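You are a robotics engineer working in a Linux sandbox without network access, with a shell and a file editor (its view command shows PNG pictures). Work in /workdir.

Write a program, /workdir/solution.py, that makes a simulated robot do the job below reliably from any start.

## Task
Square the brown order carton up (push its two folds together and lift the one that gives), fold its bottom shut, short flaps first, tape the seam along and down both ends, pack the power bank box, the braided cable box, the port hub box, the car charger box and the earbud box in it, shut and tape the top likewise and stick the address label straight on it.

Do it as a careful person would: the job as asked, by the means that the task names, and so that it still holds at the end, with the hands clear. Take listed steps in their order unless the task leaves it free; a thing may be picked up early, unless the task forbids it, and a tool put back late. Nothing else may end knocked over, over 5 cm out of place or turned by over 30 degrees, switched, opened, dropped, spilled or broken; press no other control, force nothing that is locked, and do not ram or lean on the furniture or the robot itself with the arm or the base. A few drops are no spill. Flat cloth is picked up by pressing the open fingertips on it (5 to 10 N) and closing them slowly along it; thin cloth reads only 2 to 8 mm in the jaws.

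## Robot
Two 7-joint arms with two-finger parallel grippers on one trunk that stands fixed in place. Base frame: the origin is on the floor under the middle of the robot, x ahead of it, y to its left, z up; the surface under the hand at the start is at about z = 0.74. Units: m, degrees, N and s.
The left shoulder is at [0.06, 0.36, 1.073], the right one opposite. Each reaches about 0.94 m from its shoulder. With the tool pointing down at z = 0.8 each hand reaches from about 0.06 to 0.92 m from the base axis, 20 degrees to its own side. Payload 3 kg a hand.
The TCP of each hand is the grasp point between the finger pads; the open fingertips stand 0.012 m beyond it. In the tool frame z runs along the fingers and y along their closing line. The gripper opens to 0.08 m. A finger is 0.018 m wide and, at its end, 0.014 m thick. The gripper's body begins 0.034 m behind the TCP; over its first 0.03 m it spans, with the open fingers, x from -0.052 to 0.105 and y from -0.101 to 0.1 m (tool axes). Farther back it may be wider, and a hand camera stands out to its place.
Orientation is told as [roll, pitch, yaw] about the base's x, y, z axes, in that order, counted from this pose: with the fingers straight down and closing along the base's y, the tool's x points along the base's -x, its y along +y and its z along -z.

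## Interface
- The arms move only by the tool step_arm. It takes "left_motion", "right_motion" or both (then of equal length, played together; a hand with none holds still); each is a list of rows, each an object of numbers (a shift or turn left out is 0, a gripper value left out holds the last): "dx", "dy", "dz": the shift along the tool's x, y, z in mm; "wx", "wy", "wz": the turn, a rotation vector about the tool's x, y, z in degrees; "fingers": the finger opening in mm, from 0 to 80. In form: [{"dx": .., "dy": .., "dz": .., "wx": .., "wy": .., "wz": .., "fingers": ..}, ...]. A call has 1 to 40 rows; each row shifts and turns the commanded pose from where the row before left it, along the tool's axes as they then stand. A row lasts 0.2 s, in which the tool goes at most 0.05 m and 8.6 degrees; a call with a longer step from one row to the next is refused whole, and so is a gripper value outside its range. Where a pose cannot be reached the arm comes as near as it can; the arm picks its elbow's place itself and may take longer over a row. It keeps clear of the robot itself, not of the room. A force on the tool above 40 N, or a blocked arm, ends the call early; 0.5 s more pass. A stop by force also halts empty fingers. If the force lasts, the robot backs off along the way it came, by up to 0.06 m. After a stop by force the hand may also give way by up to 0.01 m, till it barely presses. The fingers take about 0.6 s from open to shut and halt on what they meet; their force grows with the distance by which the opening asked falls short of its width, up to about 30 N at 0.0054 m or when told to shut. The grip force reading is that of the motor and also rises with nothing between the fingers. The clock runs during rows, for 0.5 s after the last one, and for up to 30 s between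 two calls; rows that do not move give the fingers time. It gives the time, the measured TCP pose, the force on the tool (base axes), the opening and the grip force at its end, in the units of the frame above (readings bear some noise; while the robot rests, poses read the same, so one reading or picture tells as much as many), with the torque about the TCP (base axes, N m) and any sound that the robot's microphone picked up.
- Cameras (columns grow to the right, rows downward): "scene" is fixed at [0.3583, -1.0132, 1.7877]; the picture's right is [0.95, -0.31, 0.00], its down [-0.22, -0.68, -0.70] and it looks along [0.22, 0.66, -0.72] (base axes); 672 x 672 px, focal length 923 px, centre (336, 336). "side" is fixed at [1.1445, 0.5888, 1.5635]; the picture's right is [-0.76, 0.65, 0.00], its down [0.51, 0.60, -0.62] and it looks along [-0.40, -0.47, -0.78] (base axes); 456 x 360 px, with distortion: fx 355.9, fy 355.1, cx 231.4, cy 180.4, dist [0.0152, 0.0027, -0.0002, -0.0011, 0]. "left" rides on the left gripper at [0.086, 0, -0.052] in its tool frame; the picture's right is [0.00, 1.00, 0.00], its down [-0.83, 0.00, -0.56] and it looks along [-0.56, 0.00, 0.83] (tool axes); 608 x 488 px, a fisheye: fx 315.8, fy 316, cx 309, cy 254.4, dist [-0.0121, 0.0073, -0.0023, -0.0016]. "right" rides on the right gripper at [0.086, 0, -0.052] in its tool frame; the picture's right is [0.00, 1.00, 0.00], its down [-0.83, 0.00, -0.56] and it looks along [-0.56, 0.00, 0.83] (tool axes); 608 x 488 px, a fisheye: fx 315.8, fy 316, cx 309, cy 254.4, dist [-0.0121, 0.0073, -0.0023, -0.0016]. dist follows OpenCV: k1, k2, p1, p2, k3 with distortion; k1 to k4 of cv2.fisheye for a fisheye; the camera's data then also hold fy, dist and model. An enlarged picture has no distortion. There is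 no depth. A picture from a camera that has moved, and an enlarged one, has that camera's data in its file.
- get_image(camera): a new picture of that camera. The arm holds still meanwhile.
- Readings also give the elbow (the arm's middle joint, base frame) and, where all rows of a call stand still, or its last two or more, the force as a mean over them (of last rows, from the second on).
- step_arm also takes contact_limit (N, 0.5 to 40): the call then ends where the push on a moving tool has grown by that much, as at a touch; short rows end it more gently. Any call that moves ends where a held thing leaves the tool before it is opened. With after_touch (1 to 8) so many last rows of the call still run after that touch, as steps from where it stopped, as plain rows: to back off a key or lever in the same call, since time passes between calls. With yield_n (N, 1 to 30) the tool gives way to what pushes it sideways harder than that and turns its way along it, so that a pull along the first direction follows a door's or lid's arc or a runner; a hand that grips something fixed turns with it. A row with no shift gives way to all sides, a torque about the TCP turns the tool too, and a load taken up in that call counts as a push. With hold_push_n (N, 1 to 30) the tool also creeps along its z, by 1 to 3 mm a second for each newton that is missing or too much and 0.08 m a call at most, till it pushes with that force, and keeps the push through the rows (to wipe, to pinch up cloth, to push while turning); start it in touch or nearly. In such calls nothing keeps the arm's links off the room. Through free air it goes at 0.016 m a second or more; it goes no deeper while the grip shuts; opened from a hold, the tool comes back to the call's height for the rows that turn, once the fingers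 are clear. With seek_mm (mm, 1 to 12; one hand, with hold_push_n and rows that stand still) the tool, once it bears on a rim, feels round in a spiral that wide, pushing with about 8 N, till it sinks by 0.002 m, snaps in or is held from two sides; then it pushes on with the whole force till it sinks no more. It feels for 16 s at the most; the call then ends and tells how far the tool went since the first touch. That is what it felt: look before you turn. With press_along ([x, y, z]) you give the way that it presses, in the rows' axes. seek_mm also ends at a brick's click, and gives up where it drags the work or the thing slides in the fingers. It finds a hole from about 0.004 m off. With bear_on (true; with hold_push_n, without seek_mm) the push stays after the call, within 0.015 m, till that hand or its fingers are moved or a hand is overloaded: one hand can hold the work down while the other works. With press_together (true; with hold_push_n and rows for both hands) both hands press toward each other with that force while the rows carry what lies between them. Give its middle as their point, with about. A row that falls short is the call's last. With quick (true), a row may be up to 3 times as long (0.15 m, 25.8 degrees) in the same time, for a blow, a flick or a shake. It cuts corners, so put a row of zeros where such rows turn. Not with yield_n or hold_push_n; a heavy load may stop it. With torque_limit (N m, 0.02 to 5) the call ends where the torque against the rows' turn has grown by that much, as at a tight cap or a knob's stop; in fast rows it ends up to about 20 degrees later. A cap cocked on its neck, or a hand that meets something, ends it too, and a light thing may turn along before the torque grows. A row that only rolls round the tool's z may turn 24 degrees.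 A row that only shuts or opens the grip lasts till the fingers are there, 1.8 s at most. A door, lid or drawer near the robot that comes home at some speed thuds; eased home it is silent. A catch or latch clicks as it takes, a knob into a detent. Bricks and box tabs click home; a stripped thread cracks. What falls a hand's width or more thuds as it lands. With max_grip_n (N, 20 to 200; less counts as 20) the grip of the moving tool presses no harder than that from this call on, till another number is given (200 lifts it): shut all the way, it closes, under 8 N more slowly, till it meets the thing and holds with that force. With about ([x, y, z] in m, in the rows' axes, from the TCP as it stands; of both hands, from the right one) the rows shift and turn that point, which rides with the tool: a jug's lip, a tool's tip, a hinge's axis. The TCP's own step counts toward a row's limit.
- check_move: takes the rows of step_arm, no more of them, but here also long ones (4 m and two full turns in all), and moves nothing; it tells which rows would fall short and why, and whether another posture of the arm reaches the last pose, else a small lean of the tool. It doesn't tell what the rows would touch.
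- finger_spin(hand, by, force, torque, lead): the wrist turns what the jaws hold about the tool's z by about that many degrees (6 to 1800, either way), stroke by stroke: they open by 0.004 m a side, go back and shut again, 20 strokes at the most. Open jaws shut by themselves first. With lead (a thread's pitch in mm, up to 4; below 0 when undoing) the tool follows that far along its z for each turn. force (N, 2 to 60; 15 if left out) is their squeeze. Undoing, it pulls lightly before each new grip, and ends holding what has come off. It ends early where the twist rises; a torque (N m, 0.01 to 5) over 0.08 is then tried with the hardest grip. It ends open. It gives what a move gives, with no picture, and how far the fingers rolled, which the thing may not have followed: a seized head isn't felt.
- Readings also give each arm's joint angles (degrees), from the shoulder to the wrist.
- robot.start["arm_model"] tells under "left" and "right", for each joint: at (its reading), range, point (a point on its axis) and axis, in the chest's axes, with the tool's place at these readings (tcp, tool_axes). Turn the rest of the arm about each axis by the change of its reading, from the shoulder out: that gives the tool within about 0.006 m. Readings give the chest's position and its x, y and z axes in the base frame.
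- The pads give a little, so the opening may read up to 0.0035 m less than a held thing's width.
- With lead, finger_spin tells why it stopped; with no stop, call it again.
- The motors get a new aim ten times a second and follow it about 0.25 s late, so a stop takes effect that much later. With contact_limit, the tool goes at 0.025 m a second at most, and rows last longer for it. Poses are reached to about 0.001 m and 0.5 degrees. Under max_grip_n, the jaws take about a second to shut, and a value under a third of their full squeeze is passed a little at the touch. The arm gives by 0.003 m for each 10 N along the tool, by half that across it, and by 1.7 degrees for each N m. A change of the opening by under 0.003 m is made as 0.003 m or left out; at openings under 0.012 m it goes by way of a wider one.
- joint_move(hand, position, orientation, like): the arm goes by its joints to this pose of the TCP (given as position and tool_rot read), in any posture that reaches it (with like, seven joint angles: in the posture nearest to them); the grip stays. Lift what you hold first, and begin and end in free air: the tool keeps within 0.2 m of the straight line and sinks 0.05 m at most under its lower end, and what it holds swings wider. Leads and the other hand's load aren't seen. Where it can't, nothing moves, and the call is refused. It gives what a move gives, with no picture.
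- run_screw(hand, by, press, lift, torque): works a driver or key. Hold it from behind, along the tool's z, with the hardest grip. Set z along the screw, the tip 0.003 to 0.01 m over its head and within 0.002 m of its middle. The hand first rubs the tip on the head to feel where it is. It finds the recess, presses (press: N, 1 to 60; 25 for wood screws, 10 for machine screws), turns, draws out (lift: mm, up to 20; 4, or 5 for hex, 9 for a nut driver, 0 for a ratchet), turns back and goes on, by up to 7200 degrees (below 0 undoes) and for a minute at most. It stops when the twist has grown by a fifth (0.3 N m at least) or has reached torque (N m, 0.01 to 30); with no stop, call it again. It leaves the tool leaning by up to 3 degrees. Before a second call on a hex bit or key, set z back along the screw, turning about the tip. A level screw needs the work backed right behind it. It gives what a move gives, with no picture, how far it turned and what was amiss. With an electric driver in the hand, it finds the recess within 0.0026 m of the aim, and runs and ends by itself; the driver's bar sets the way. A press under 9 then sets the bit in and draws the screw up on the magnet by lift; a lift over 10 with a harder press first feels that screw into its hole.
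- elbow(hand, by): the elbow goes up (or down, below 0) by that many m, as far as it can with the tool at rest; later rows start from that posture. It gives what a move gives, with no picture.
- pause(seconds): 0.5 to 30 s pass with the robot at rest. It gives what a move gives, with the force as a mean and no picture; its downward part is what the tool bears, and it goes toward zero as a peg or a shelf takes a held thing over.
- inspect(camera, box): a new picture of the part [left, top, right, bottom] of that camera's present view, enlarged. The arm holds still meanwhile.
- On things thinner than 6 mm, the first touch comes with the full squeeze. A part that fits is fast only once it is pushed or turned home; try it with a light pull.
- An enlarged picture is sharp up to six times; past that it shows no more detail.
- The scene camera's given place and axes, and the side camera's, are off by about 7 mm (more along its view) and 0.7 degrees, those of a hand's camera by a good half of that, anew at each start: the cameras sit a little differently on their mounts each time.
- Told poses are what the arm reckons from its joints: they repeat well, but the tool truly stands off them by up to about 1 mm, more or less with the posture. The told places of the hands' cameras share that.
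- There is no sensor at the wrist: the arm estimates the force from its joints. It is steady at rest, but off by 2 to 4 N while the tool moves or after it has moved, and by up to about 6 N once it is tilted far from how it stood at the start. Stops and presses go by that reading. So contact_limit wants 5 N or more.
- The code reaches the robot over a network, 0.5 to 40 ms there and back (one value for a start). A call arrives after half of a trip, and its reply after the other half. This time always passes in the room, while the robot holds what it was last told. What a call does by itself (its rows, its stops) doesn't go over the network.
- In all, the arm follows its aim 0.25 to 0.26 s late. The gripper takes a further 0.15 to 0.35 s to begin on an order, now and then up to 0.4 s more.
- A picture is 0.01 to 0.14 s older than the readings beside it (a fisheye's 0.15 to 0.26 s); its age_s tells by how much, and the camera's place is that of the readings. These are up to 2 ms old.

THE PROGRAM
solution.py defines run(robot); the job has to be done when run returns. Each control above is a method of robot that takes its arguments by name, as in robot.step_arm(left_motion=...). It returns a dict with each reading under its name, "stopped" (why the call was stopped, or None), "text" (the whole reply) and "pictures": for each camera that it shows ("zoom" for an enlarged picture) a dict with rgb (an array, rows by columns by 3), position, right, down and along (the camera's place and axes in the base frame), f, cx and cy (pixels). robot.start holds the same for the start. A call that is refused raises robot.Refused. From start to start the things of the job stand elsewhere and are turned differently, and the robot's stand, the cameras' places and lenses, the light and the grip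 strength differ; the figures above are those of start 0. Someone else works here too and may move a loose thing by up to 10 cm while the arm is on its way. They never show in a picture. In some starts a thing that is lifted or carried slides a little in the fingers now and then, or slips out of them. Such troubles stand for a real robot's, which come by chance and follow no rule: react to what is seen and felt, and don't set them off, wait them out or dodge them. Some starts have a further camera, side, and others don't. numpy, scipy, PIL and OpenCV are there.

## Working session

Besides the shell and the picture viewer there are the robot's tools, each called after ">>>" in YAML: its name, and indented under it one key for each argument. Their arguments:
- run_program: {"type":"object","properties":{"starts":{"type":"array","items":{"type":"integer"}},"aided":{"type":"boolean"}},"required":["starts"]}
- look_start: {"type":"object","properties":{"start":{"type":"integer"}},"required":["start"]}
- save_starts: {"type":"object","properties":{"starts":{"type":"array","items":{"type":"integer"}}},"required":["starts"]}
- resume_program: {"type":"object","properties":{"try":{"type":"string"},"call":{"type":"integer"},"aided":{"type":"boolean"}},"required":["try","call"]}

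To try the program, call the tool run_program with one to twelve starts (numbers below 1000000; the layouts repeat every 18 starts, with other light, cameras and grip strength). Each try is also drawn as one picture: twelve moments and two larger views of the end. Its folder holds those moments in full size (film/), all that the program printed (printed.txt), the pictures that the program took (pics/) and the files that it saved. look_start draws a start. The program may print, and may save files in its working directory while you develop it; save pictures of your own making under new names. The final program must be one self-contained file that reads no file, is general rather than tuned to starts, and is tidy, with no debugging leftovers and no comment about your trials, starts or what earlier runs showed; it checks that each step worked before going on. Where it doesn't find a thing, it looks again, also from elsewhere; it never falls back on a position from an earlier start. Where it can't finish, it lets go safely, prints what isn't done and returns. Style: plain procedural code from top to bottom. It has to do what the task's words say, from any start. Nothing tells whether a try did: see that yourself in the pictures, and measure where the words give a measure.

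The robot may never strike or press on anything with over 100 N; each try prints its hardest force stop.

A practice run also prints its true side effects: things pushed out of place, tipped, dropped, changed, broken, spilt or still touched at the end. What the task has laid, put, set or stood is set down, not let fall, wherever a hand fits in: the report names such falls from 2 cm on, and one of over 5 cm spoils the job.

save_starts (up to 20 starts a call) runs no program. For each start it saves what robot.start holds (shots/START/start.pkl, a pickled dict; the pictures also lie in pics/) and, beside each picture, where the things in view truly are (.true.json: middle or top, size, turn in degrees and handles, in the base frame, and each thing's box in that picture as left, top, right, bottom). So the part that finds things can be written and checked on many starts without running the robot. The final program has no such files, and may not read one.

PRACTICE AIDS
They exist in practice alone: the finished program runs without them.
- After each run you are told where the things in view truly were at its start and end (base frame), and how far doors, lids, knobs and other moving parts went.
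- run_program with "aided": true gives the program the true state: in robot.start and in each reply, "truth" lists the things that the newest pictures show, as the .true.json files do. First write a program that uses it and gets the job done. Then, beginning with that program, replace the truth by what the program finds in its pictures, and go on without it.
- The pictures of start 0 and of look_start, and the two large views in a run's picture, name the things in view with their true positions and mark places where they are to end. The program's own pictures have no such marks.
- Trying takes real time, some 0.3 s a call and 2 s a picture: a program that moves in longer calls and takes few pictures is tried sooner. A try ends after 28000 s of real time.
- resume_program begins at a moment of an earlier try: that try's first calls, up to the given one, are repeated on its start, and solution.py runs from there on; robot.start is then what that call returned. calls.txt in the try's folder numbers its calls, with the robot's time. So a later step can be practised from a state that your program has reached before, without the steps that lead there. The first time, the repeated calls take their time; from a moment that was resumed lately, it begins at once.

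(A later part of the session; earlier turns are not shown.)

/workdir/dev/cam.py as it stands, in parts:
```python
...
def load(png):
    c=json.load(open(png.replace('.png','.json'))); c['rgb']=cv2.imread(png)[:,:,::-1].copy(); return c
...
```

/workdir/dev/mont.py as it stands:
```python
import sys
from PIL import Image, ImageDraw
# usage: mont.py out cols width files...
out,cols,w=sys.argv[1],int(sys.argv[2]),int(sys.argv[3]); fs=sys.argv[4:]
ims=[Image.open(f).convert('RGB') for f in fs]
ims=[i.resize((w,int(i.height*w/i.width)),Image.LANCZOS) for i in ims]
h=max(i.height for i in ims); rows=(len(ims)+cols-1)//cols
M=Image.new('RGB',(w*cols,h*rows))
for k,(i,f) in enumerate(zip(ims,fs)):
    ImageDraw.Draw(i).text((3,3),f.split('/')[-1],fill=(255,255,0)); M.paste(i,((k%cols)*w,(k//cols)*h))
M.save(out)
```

View /workdir/v/a.png

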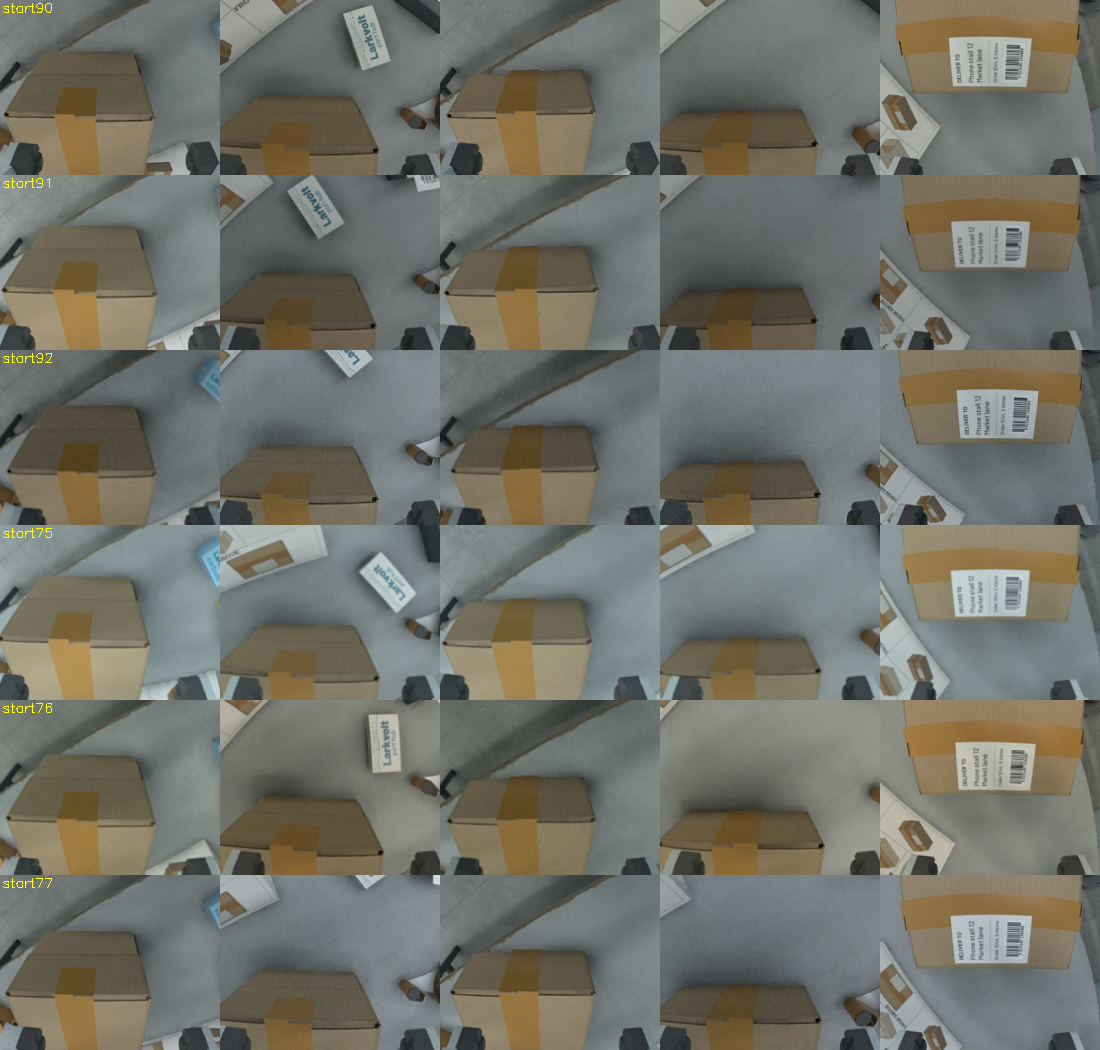

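View /workdir/v/b.png

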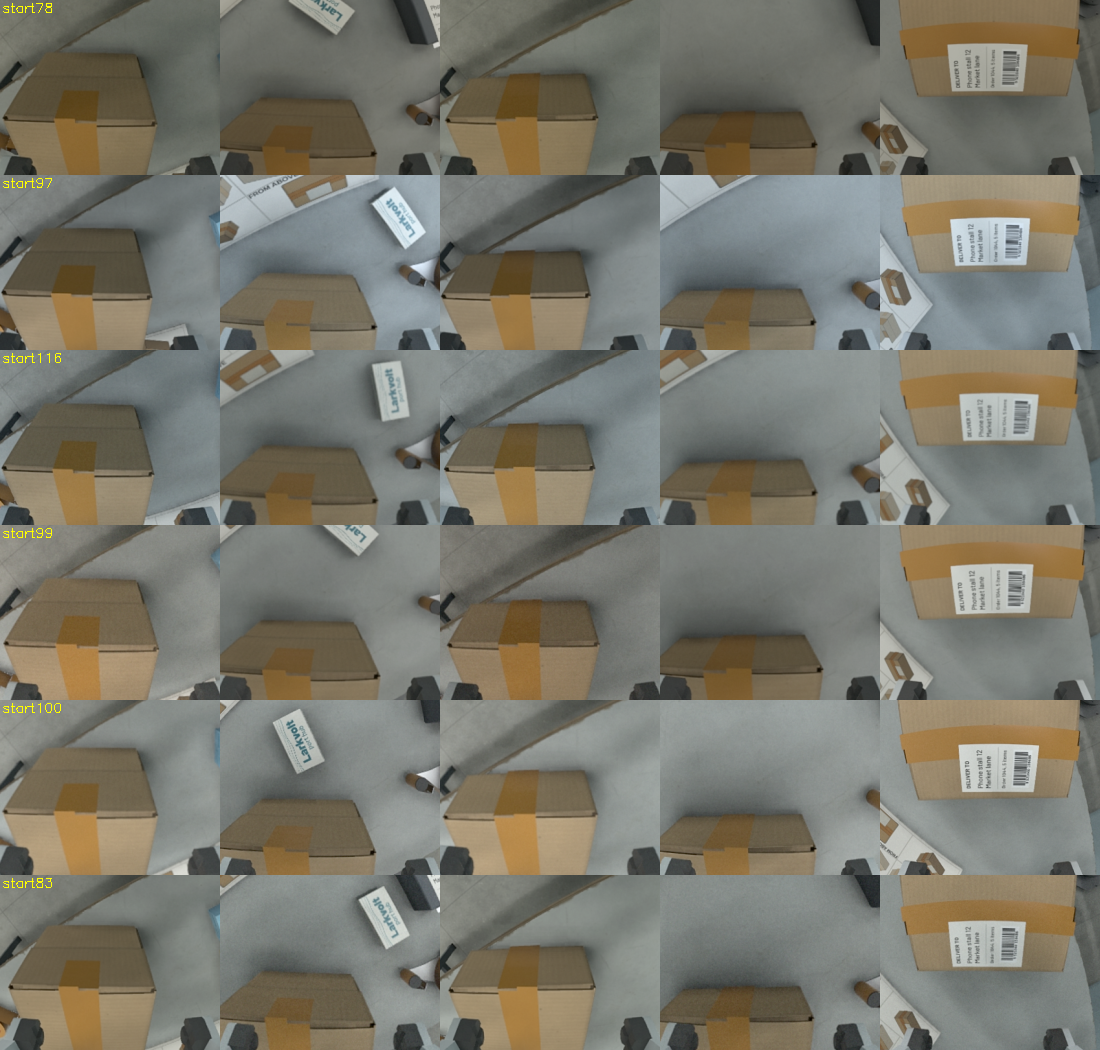

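View /workdir/v/c.png

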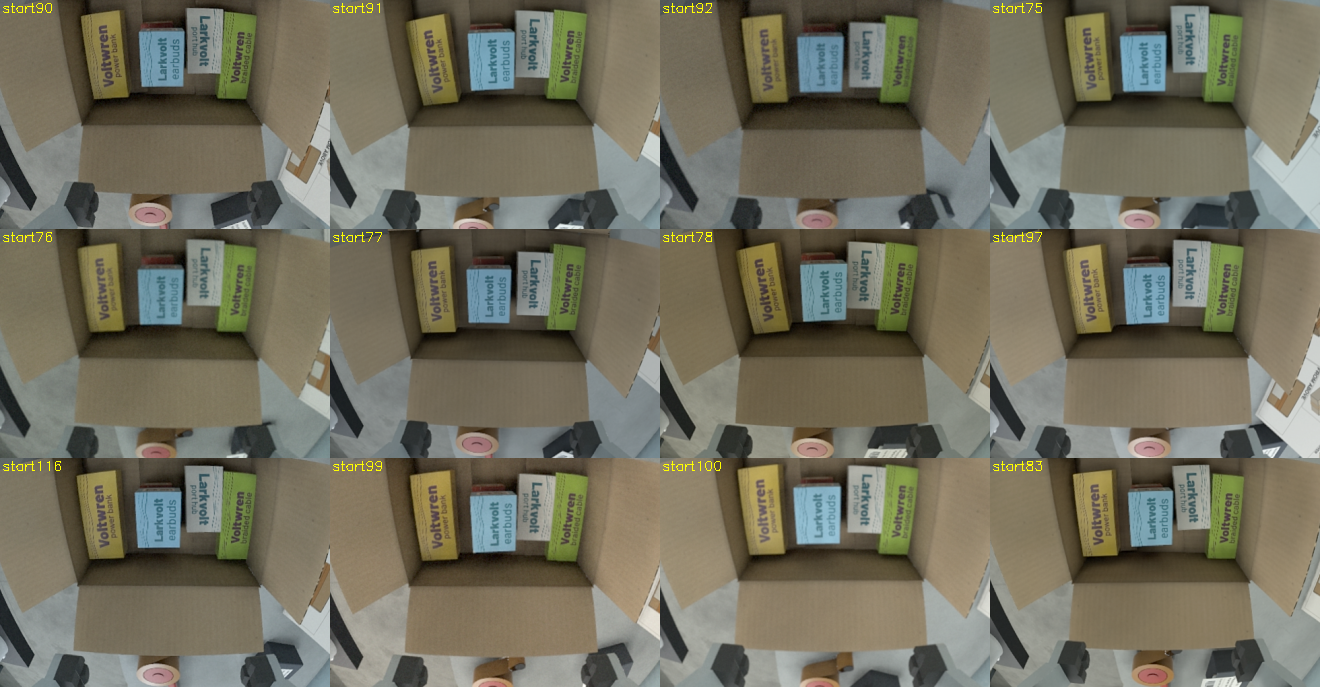

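```bash
cd /workdir && cat > /tmp/seq.py <<'E'
import sys,glob,json,numpy as np
for run in sys.argv[1:]:
    out=[]
    for f in sorted(glob.glob(f'/workdir/runs/{run}/pics/*.png'),key=lambda f:int(f.split('/')[-1].split('_')[0])):
        h=f[:-4].split('_')[-1]
        if h not in('left','right'): continue
        c=json.load(open(f[:-4]+'.json')); p=c['position']; n=int(f.split('/')[-1].split('_')[0]); a=c['along']
        if h=='left' and abs(p[0]-.64)<.04 and abs(p[1]-.09)<.04 and abs(p[2]-1.082)<.01: t='PACKED'
        elif h=='right' and p[2]<.87 and p[1]<-.3: t='gunGrip'
        elif h=='left' and p[2]<1.0 and p[1]>.2 and n>20: t='hoverL'
        elif h=='right' and p[2]<1.0 and p[0]>.85 and -.42<p[1]<-.1 and p[2]>.93: t='hoverR'
        elif h=='right' and abs(a[2])<.6: t='gunSee'
        else: continue
        out.append(f'{t}{n}')
    print(run.split('_')[1],' '.join(out))
E
python3 /tmp/seq.py $(for s in 90 91 92 75 76 77 78 97 116 99 100 83; do echo 116_start$s; done) 115_start58 115_start82
```

```text
start90 hoverL62 gunGrip174 gunSee180 gunSee189 hoverL301 PACKED323 PACKED340 hoverL347 PACKED368 PACKED382 hoverR409 PACKED430 PACKED443 hoverL470 PACKED491 hoverL498 PACKED519 gunGrip589 gunSee594 gunSee602
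start91 hoverL45 gunGrip158 gunSee164 gunSee173 hoverL294 PACKED316 PACKED333 hoverL340 PACKED361 PACKED375 hoverR403 PACKED425 PACKED438 hoverL465 PACKED486 hoverL493 PACKED514 gunGrip584 gunSee589 gunSee597
start92 hoverL63 gunGrip174 gunSee180 gunSee189 hoverL296 PACKED317 PACKED334 hoverL342 PACKED363 PACKED377 hoverR405 PACKED426 PACKED439 hoverL446 PACKED467 hoverL493 PACKED514 gunGrip582 gunSee588 gunSee596
start75 hoverL45 gunGrip166 gunSee172 gunSee181 hoverL298 PACKED315 hoverL342 PACKED363 PACKED380 hoverL387 PACKED408 PACKED422 hoverR448 PACKED469 PACKED482 hoverL489 PACKED510 hoverL536 PACKED557 gunGrip638 gunSee643 gunSee651
start76 hoverL45 gunGrip157 gunSee163 gunSee172 hoverL277 PACKED299 PACKED315 hoverL323 PACKED340 hoverL346 PACKED367 PACKED381 hoverR426 PACKED447 PACKED460 hoverL468 PACKED488 hoverL496 PACKED517 gunGrip585 gunGrip617 gunGrip651 gunSee656 gunSee664
start77 hoverL65 gunGrip180 gunSee186 gunSee195 hoverL297 PACKED318 PACKED335 hoverL342 PACKED363 PACKED377 hoverR404 PACKED425 PACKED438 hoverL446 PACKED467 hoverL474 PACKED495 gunGrip566 gunSee571 gunSee579
start78 hoverL63 gunGrip184 gunSee190 gunSee199 hoverL317 PACKED338 PACKED355 hoverL362 PACKED383 PACKED397 hoverR424 PACKED445 PACKED459 hoverL466 PACKED487 hoverL494 PACKED511 hoverL518 PACKED538 gunGrip616 gunSee622 gunSee630
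start97 hoverL64 gunGrip175 gunSee181 gunSee190 gunGrip302 gunSee307 gunSee316 hoverL427 PACKED448 PACKED465 hoverL472 PACKED488 hoverL495 PACKED515 PACKED529 hoverR556 PACKED577 PACKED590 hoverL597 PACKED618 hoverL625 PACKED646 gunGrip714 gunSee719 gunSee727
start116 hoverL62 gunGrip173 gunSee179 gunSee188 hoverL293 PACKED314 PACKED331 hoverL338 PACKED359 PACKED373 hoverR400 PACKED421 PACKED434 hoverL442 PACKED463 hoverL470 PACKED491 gunGrip561 gunSee566 gunSee574
start99 hoverL45 gunGrip158 gunSee164 gunSee173 hoverL301 PACKED322 PACKED339 hoverL346 PACKED367 PACKED381 hoverR407 PACKED428 PACKED441 hoverL449 PACKED470 hoverL477 PACKED494 hoverL501 PACKED518 hoverL544 PACKED564 gunGrip636 gunSee641 gunSee650
start100 hoverL45 gunGrip169 gunSee175 gunSee184 hoverL297 PACKED315 hoverL322 PACKED342 hoverL369 PACKED390 PACKED407 hoverL414 PACKED435 PACKED448 hoverR476 PACKED498 PACKED513 hoverL520 PACKED543 hoverL571 PACKED593 gunGrip673 gunSee679 gunSee687
start83 hoverL45 gunGrip166 gunSee172 gunSee181 hoverL297 PACKED318 PACKED335 hoverL343 PACKED364 PACKED377 hoverR404 PACKED425 PACKED439 hoverL446 PACKED467 hoverL474 PACKED495 gunGrip574 gunSee579 gunSee588
start58 hoverL47 gunGrip162 gunSee168 gunSee177 hoverL282 PACKED303 PACKED320 hoverL327 PACKED349 PACKED362 hoverR388 PACKED409 PACKED423 hoverL430 PACKED446 hoverL453 PACKED474 hoverL481 PACKED502 hoverL527 PACKED548 gunGrip616 gunSee622 gunSee630
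start82 hoverL45 gunGrip168 gunSee174 gunSee183 hoverL293 PACKED315 PACKED332 hoverL339 PACKED357 hoverL363 PACKED383 hoverL433 PACKED454 PACKED467 hoverR494 PACKED516 PACKED530 hoverL537 PACKED560 hoverL587 PACKED610 gunGrip690 gunSee696 gunSee704
```

```bash
cd /workdir && ls runs/116_start97/pics/*.png | awk -F/ '{print $NF}' | awk -F_ '$1>=185 && $1<=310' | tr '\n' ' '; echo; ls runs/116_start76/pics/*.png | awk -F/ '{print $NF}' | awk -F_ '$1>=575 && $1<=660' | tr '\n' ' '; echo; for x in 75:298:342 76:323:346 78:494:518 97:472:495 99:477:544 100:297:369; do IFS=: read s a b <<< "$x"; echo -n "$s: "; ls runs/116_start$s/pics/*.png | awk -F/ '{print $NF}' | awk -F_ -v a=$a -v b=$b '$1>=a && $1<=b' | tr '\n' ' '; echo; done
```

```text
190_right.png 263_right.png 274_left.png 275_right.png 287_right.png 290_right.png 293_right.png 296_right.png 302_right.png 307_right.png 
577_right.png 580_right.png 585_right.png 596_right.png 599_right.png 602_right.png 617_right.png 628_right.png 631_right.png 634_right.png 651_right.png 656_right.png 
75: 298_left.png 311_left.png 312_right.png 315_left.png 319_left.png 334_left.png 335_right.png 338_left.png 342_left.png 
76: 323_left.png 335_left.png 336_right.png 340_left.png 343_left.png 346_left.png 
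78: 494_left.png 507_left.png 508_right.png 511_left.png 515_left.png 518_left.png 
97: 472_left.png 484_left.png 485_right.png 488_left.png 491_left.png 495_left.png 
99: 477_left.png 490_left.png 491_right.png 494_left.png 497_left.png 501_left.png 514_left.png 515_right.png 518_left.png 521_left.png 537_left.png 538_right.png 541_left.png 544_left.png 
100: 297_left.png 311_left.png 312_right.png 315_left.png 318_left.png 322_left.png 337_left.png 338_right.png 342_left.png 345_left.png 361_left.png 362_right.png 365_left.png 369_left.png 
```

```bash
cd /workdir/runs && python3 ../dev/mont.py ../v/a.png 4 330 116_start97/pics/{190_right,263_right,274_left,275_right}.png 116_start76/pics/{585_right,596_right,617_right,628_right}.png 116_start75/pics/{298_left,319_left}.png 116_start78/pics/{494_left,515_left}.png 116_start99/pics/{477_left,497_left}.png 116_start100/pics/{297_left,345_left}.png; sed -n 190,264p 116_start97/calls.txt | awk '{printf "%s:%s ", $1,$2}'; echo; sed -n 585,600p 116_start76/calls.txt | awk '{printf "%s:%s:%s ", $1,$2,$4}'
```

```text
190:357.7 191:358.4 192:359.1 193:359.9 194:360.6 195:361.3 196:362.1 197:362.8 198:363.5 199:364.2 200:365.0 201:365.7 202:366.4 203:367.2 204:367.9 205:368.6 206:369.4 207:370.5 208:371.5 209:372.4 210:373.4 211:374.3 212:375.2 213:376.2 214:377.1 215:378.0 216:379.0 217:380.9 218:385.0 219:388.1 220:396.6 221:397.7 222:402.1 223:403.2 224:404.7 225:406.1 226:407.3 227:408.3 228:408.4 229:409.4 230:410.3 231:411.2 232:412.1 233:414.0 234:416.6 235:418.6 236:419.3 237:421.3 238:422.3 239:422.4 240:422.4 241:424.9 242:427.0 243:427.8 244:428.5 245:429.2 246:430.0 247:430.7 248:431.4 249:432.9 250:433.9 251:434.0 252:434.9 253:435.9 254:435.9 255:438.7 256:439.7 257:439.8 258:441.7 259:442.7 260:442.8 261:444.9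 262:447.2 263:448.9 264:449.9 
585:1028.8:step_arm 586:1031.1:step_arm 587:1031.8:step_arm 588:1032.6:step_arm 589:1033.3:step_arm 590:1034.0:step_arm 591:1034.8:step_arm 592:1035.5:step_arm 593:1036.3:step_arm 594:1037.0:step_arm 595:1037.7:step_arm 596:1038.9:step_arm 597:1041.2:step_arm 598:1042.9:step_arm 599:1043.9:pause 600:1043.9:get_image 
```

View /workdir/v/a.png

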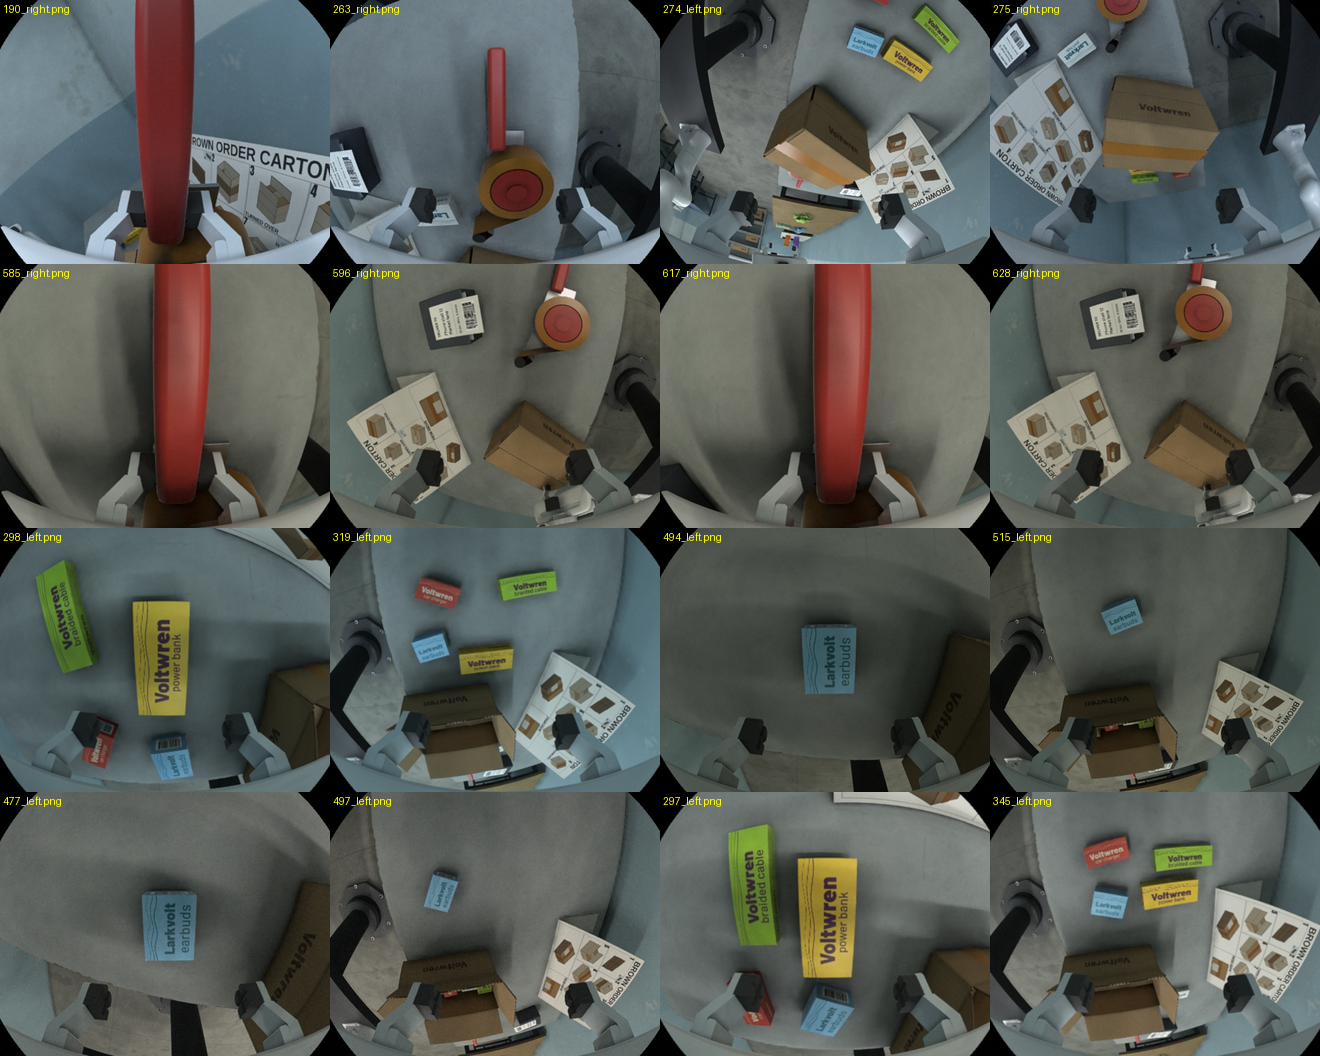

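```bash
cd /workdir/runs && ls 116_start97/pics/*.png | awk -F/ '{print $NF}' | awk -F_ '$1>=310 && $1<=430' | tr '\n' ' '; python3 ../dev/mont.py ../v/a.png 2 600 116_start97/pics/{274_left,275_right}.png $(ls 116_start97/pics/*.png | awk -F/ '{split($NF,a,"_"); if (a[1]>=375 && a[1]<=400) print}' | sed -n '5,6p'); cat 116_start97/printed.txt
```

```text
316_right.png 366_right.png 370_left.png 371_right.png 373_left.png 374_right.png 377_left.png 378_right.png 391_left.png 392_right.png 401_left.png 402_right.png 410_left.png 411_right.png 420_left.png 421_right.png 424_left.png 427_left.png The carton is packed, taped and labelled.
```

View /workdir/v/a.png

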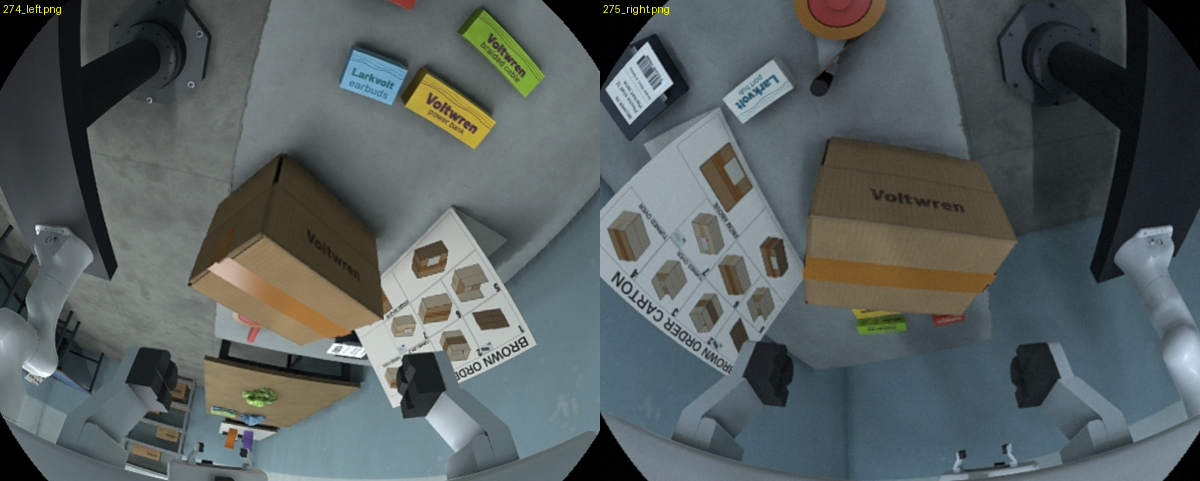

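View /workdir/runs/116_start97/film.png

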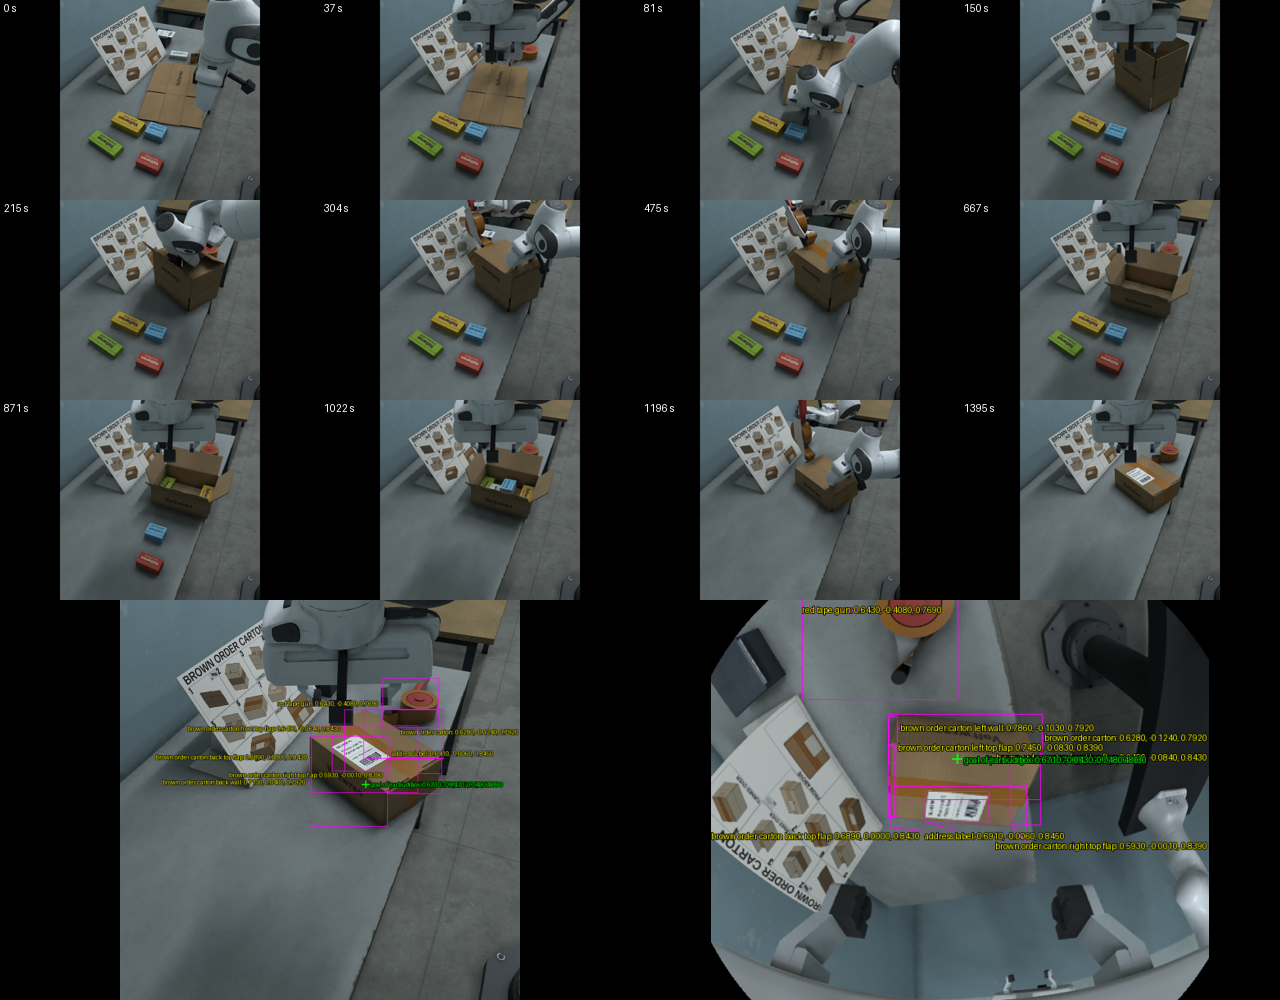

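```bash
cd /workdir && cmp solution.py runs/116_start97/solution.py && cmp solution.py runs/116_start83/solution.py && echo identical; cat runs/116_start*/printed.txt | sort | uniq -c
```

```text
identical
     12 The carton is packed, taped and labelled.
```

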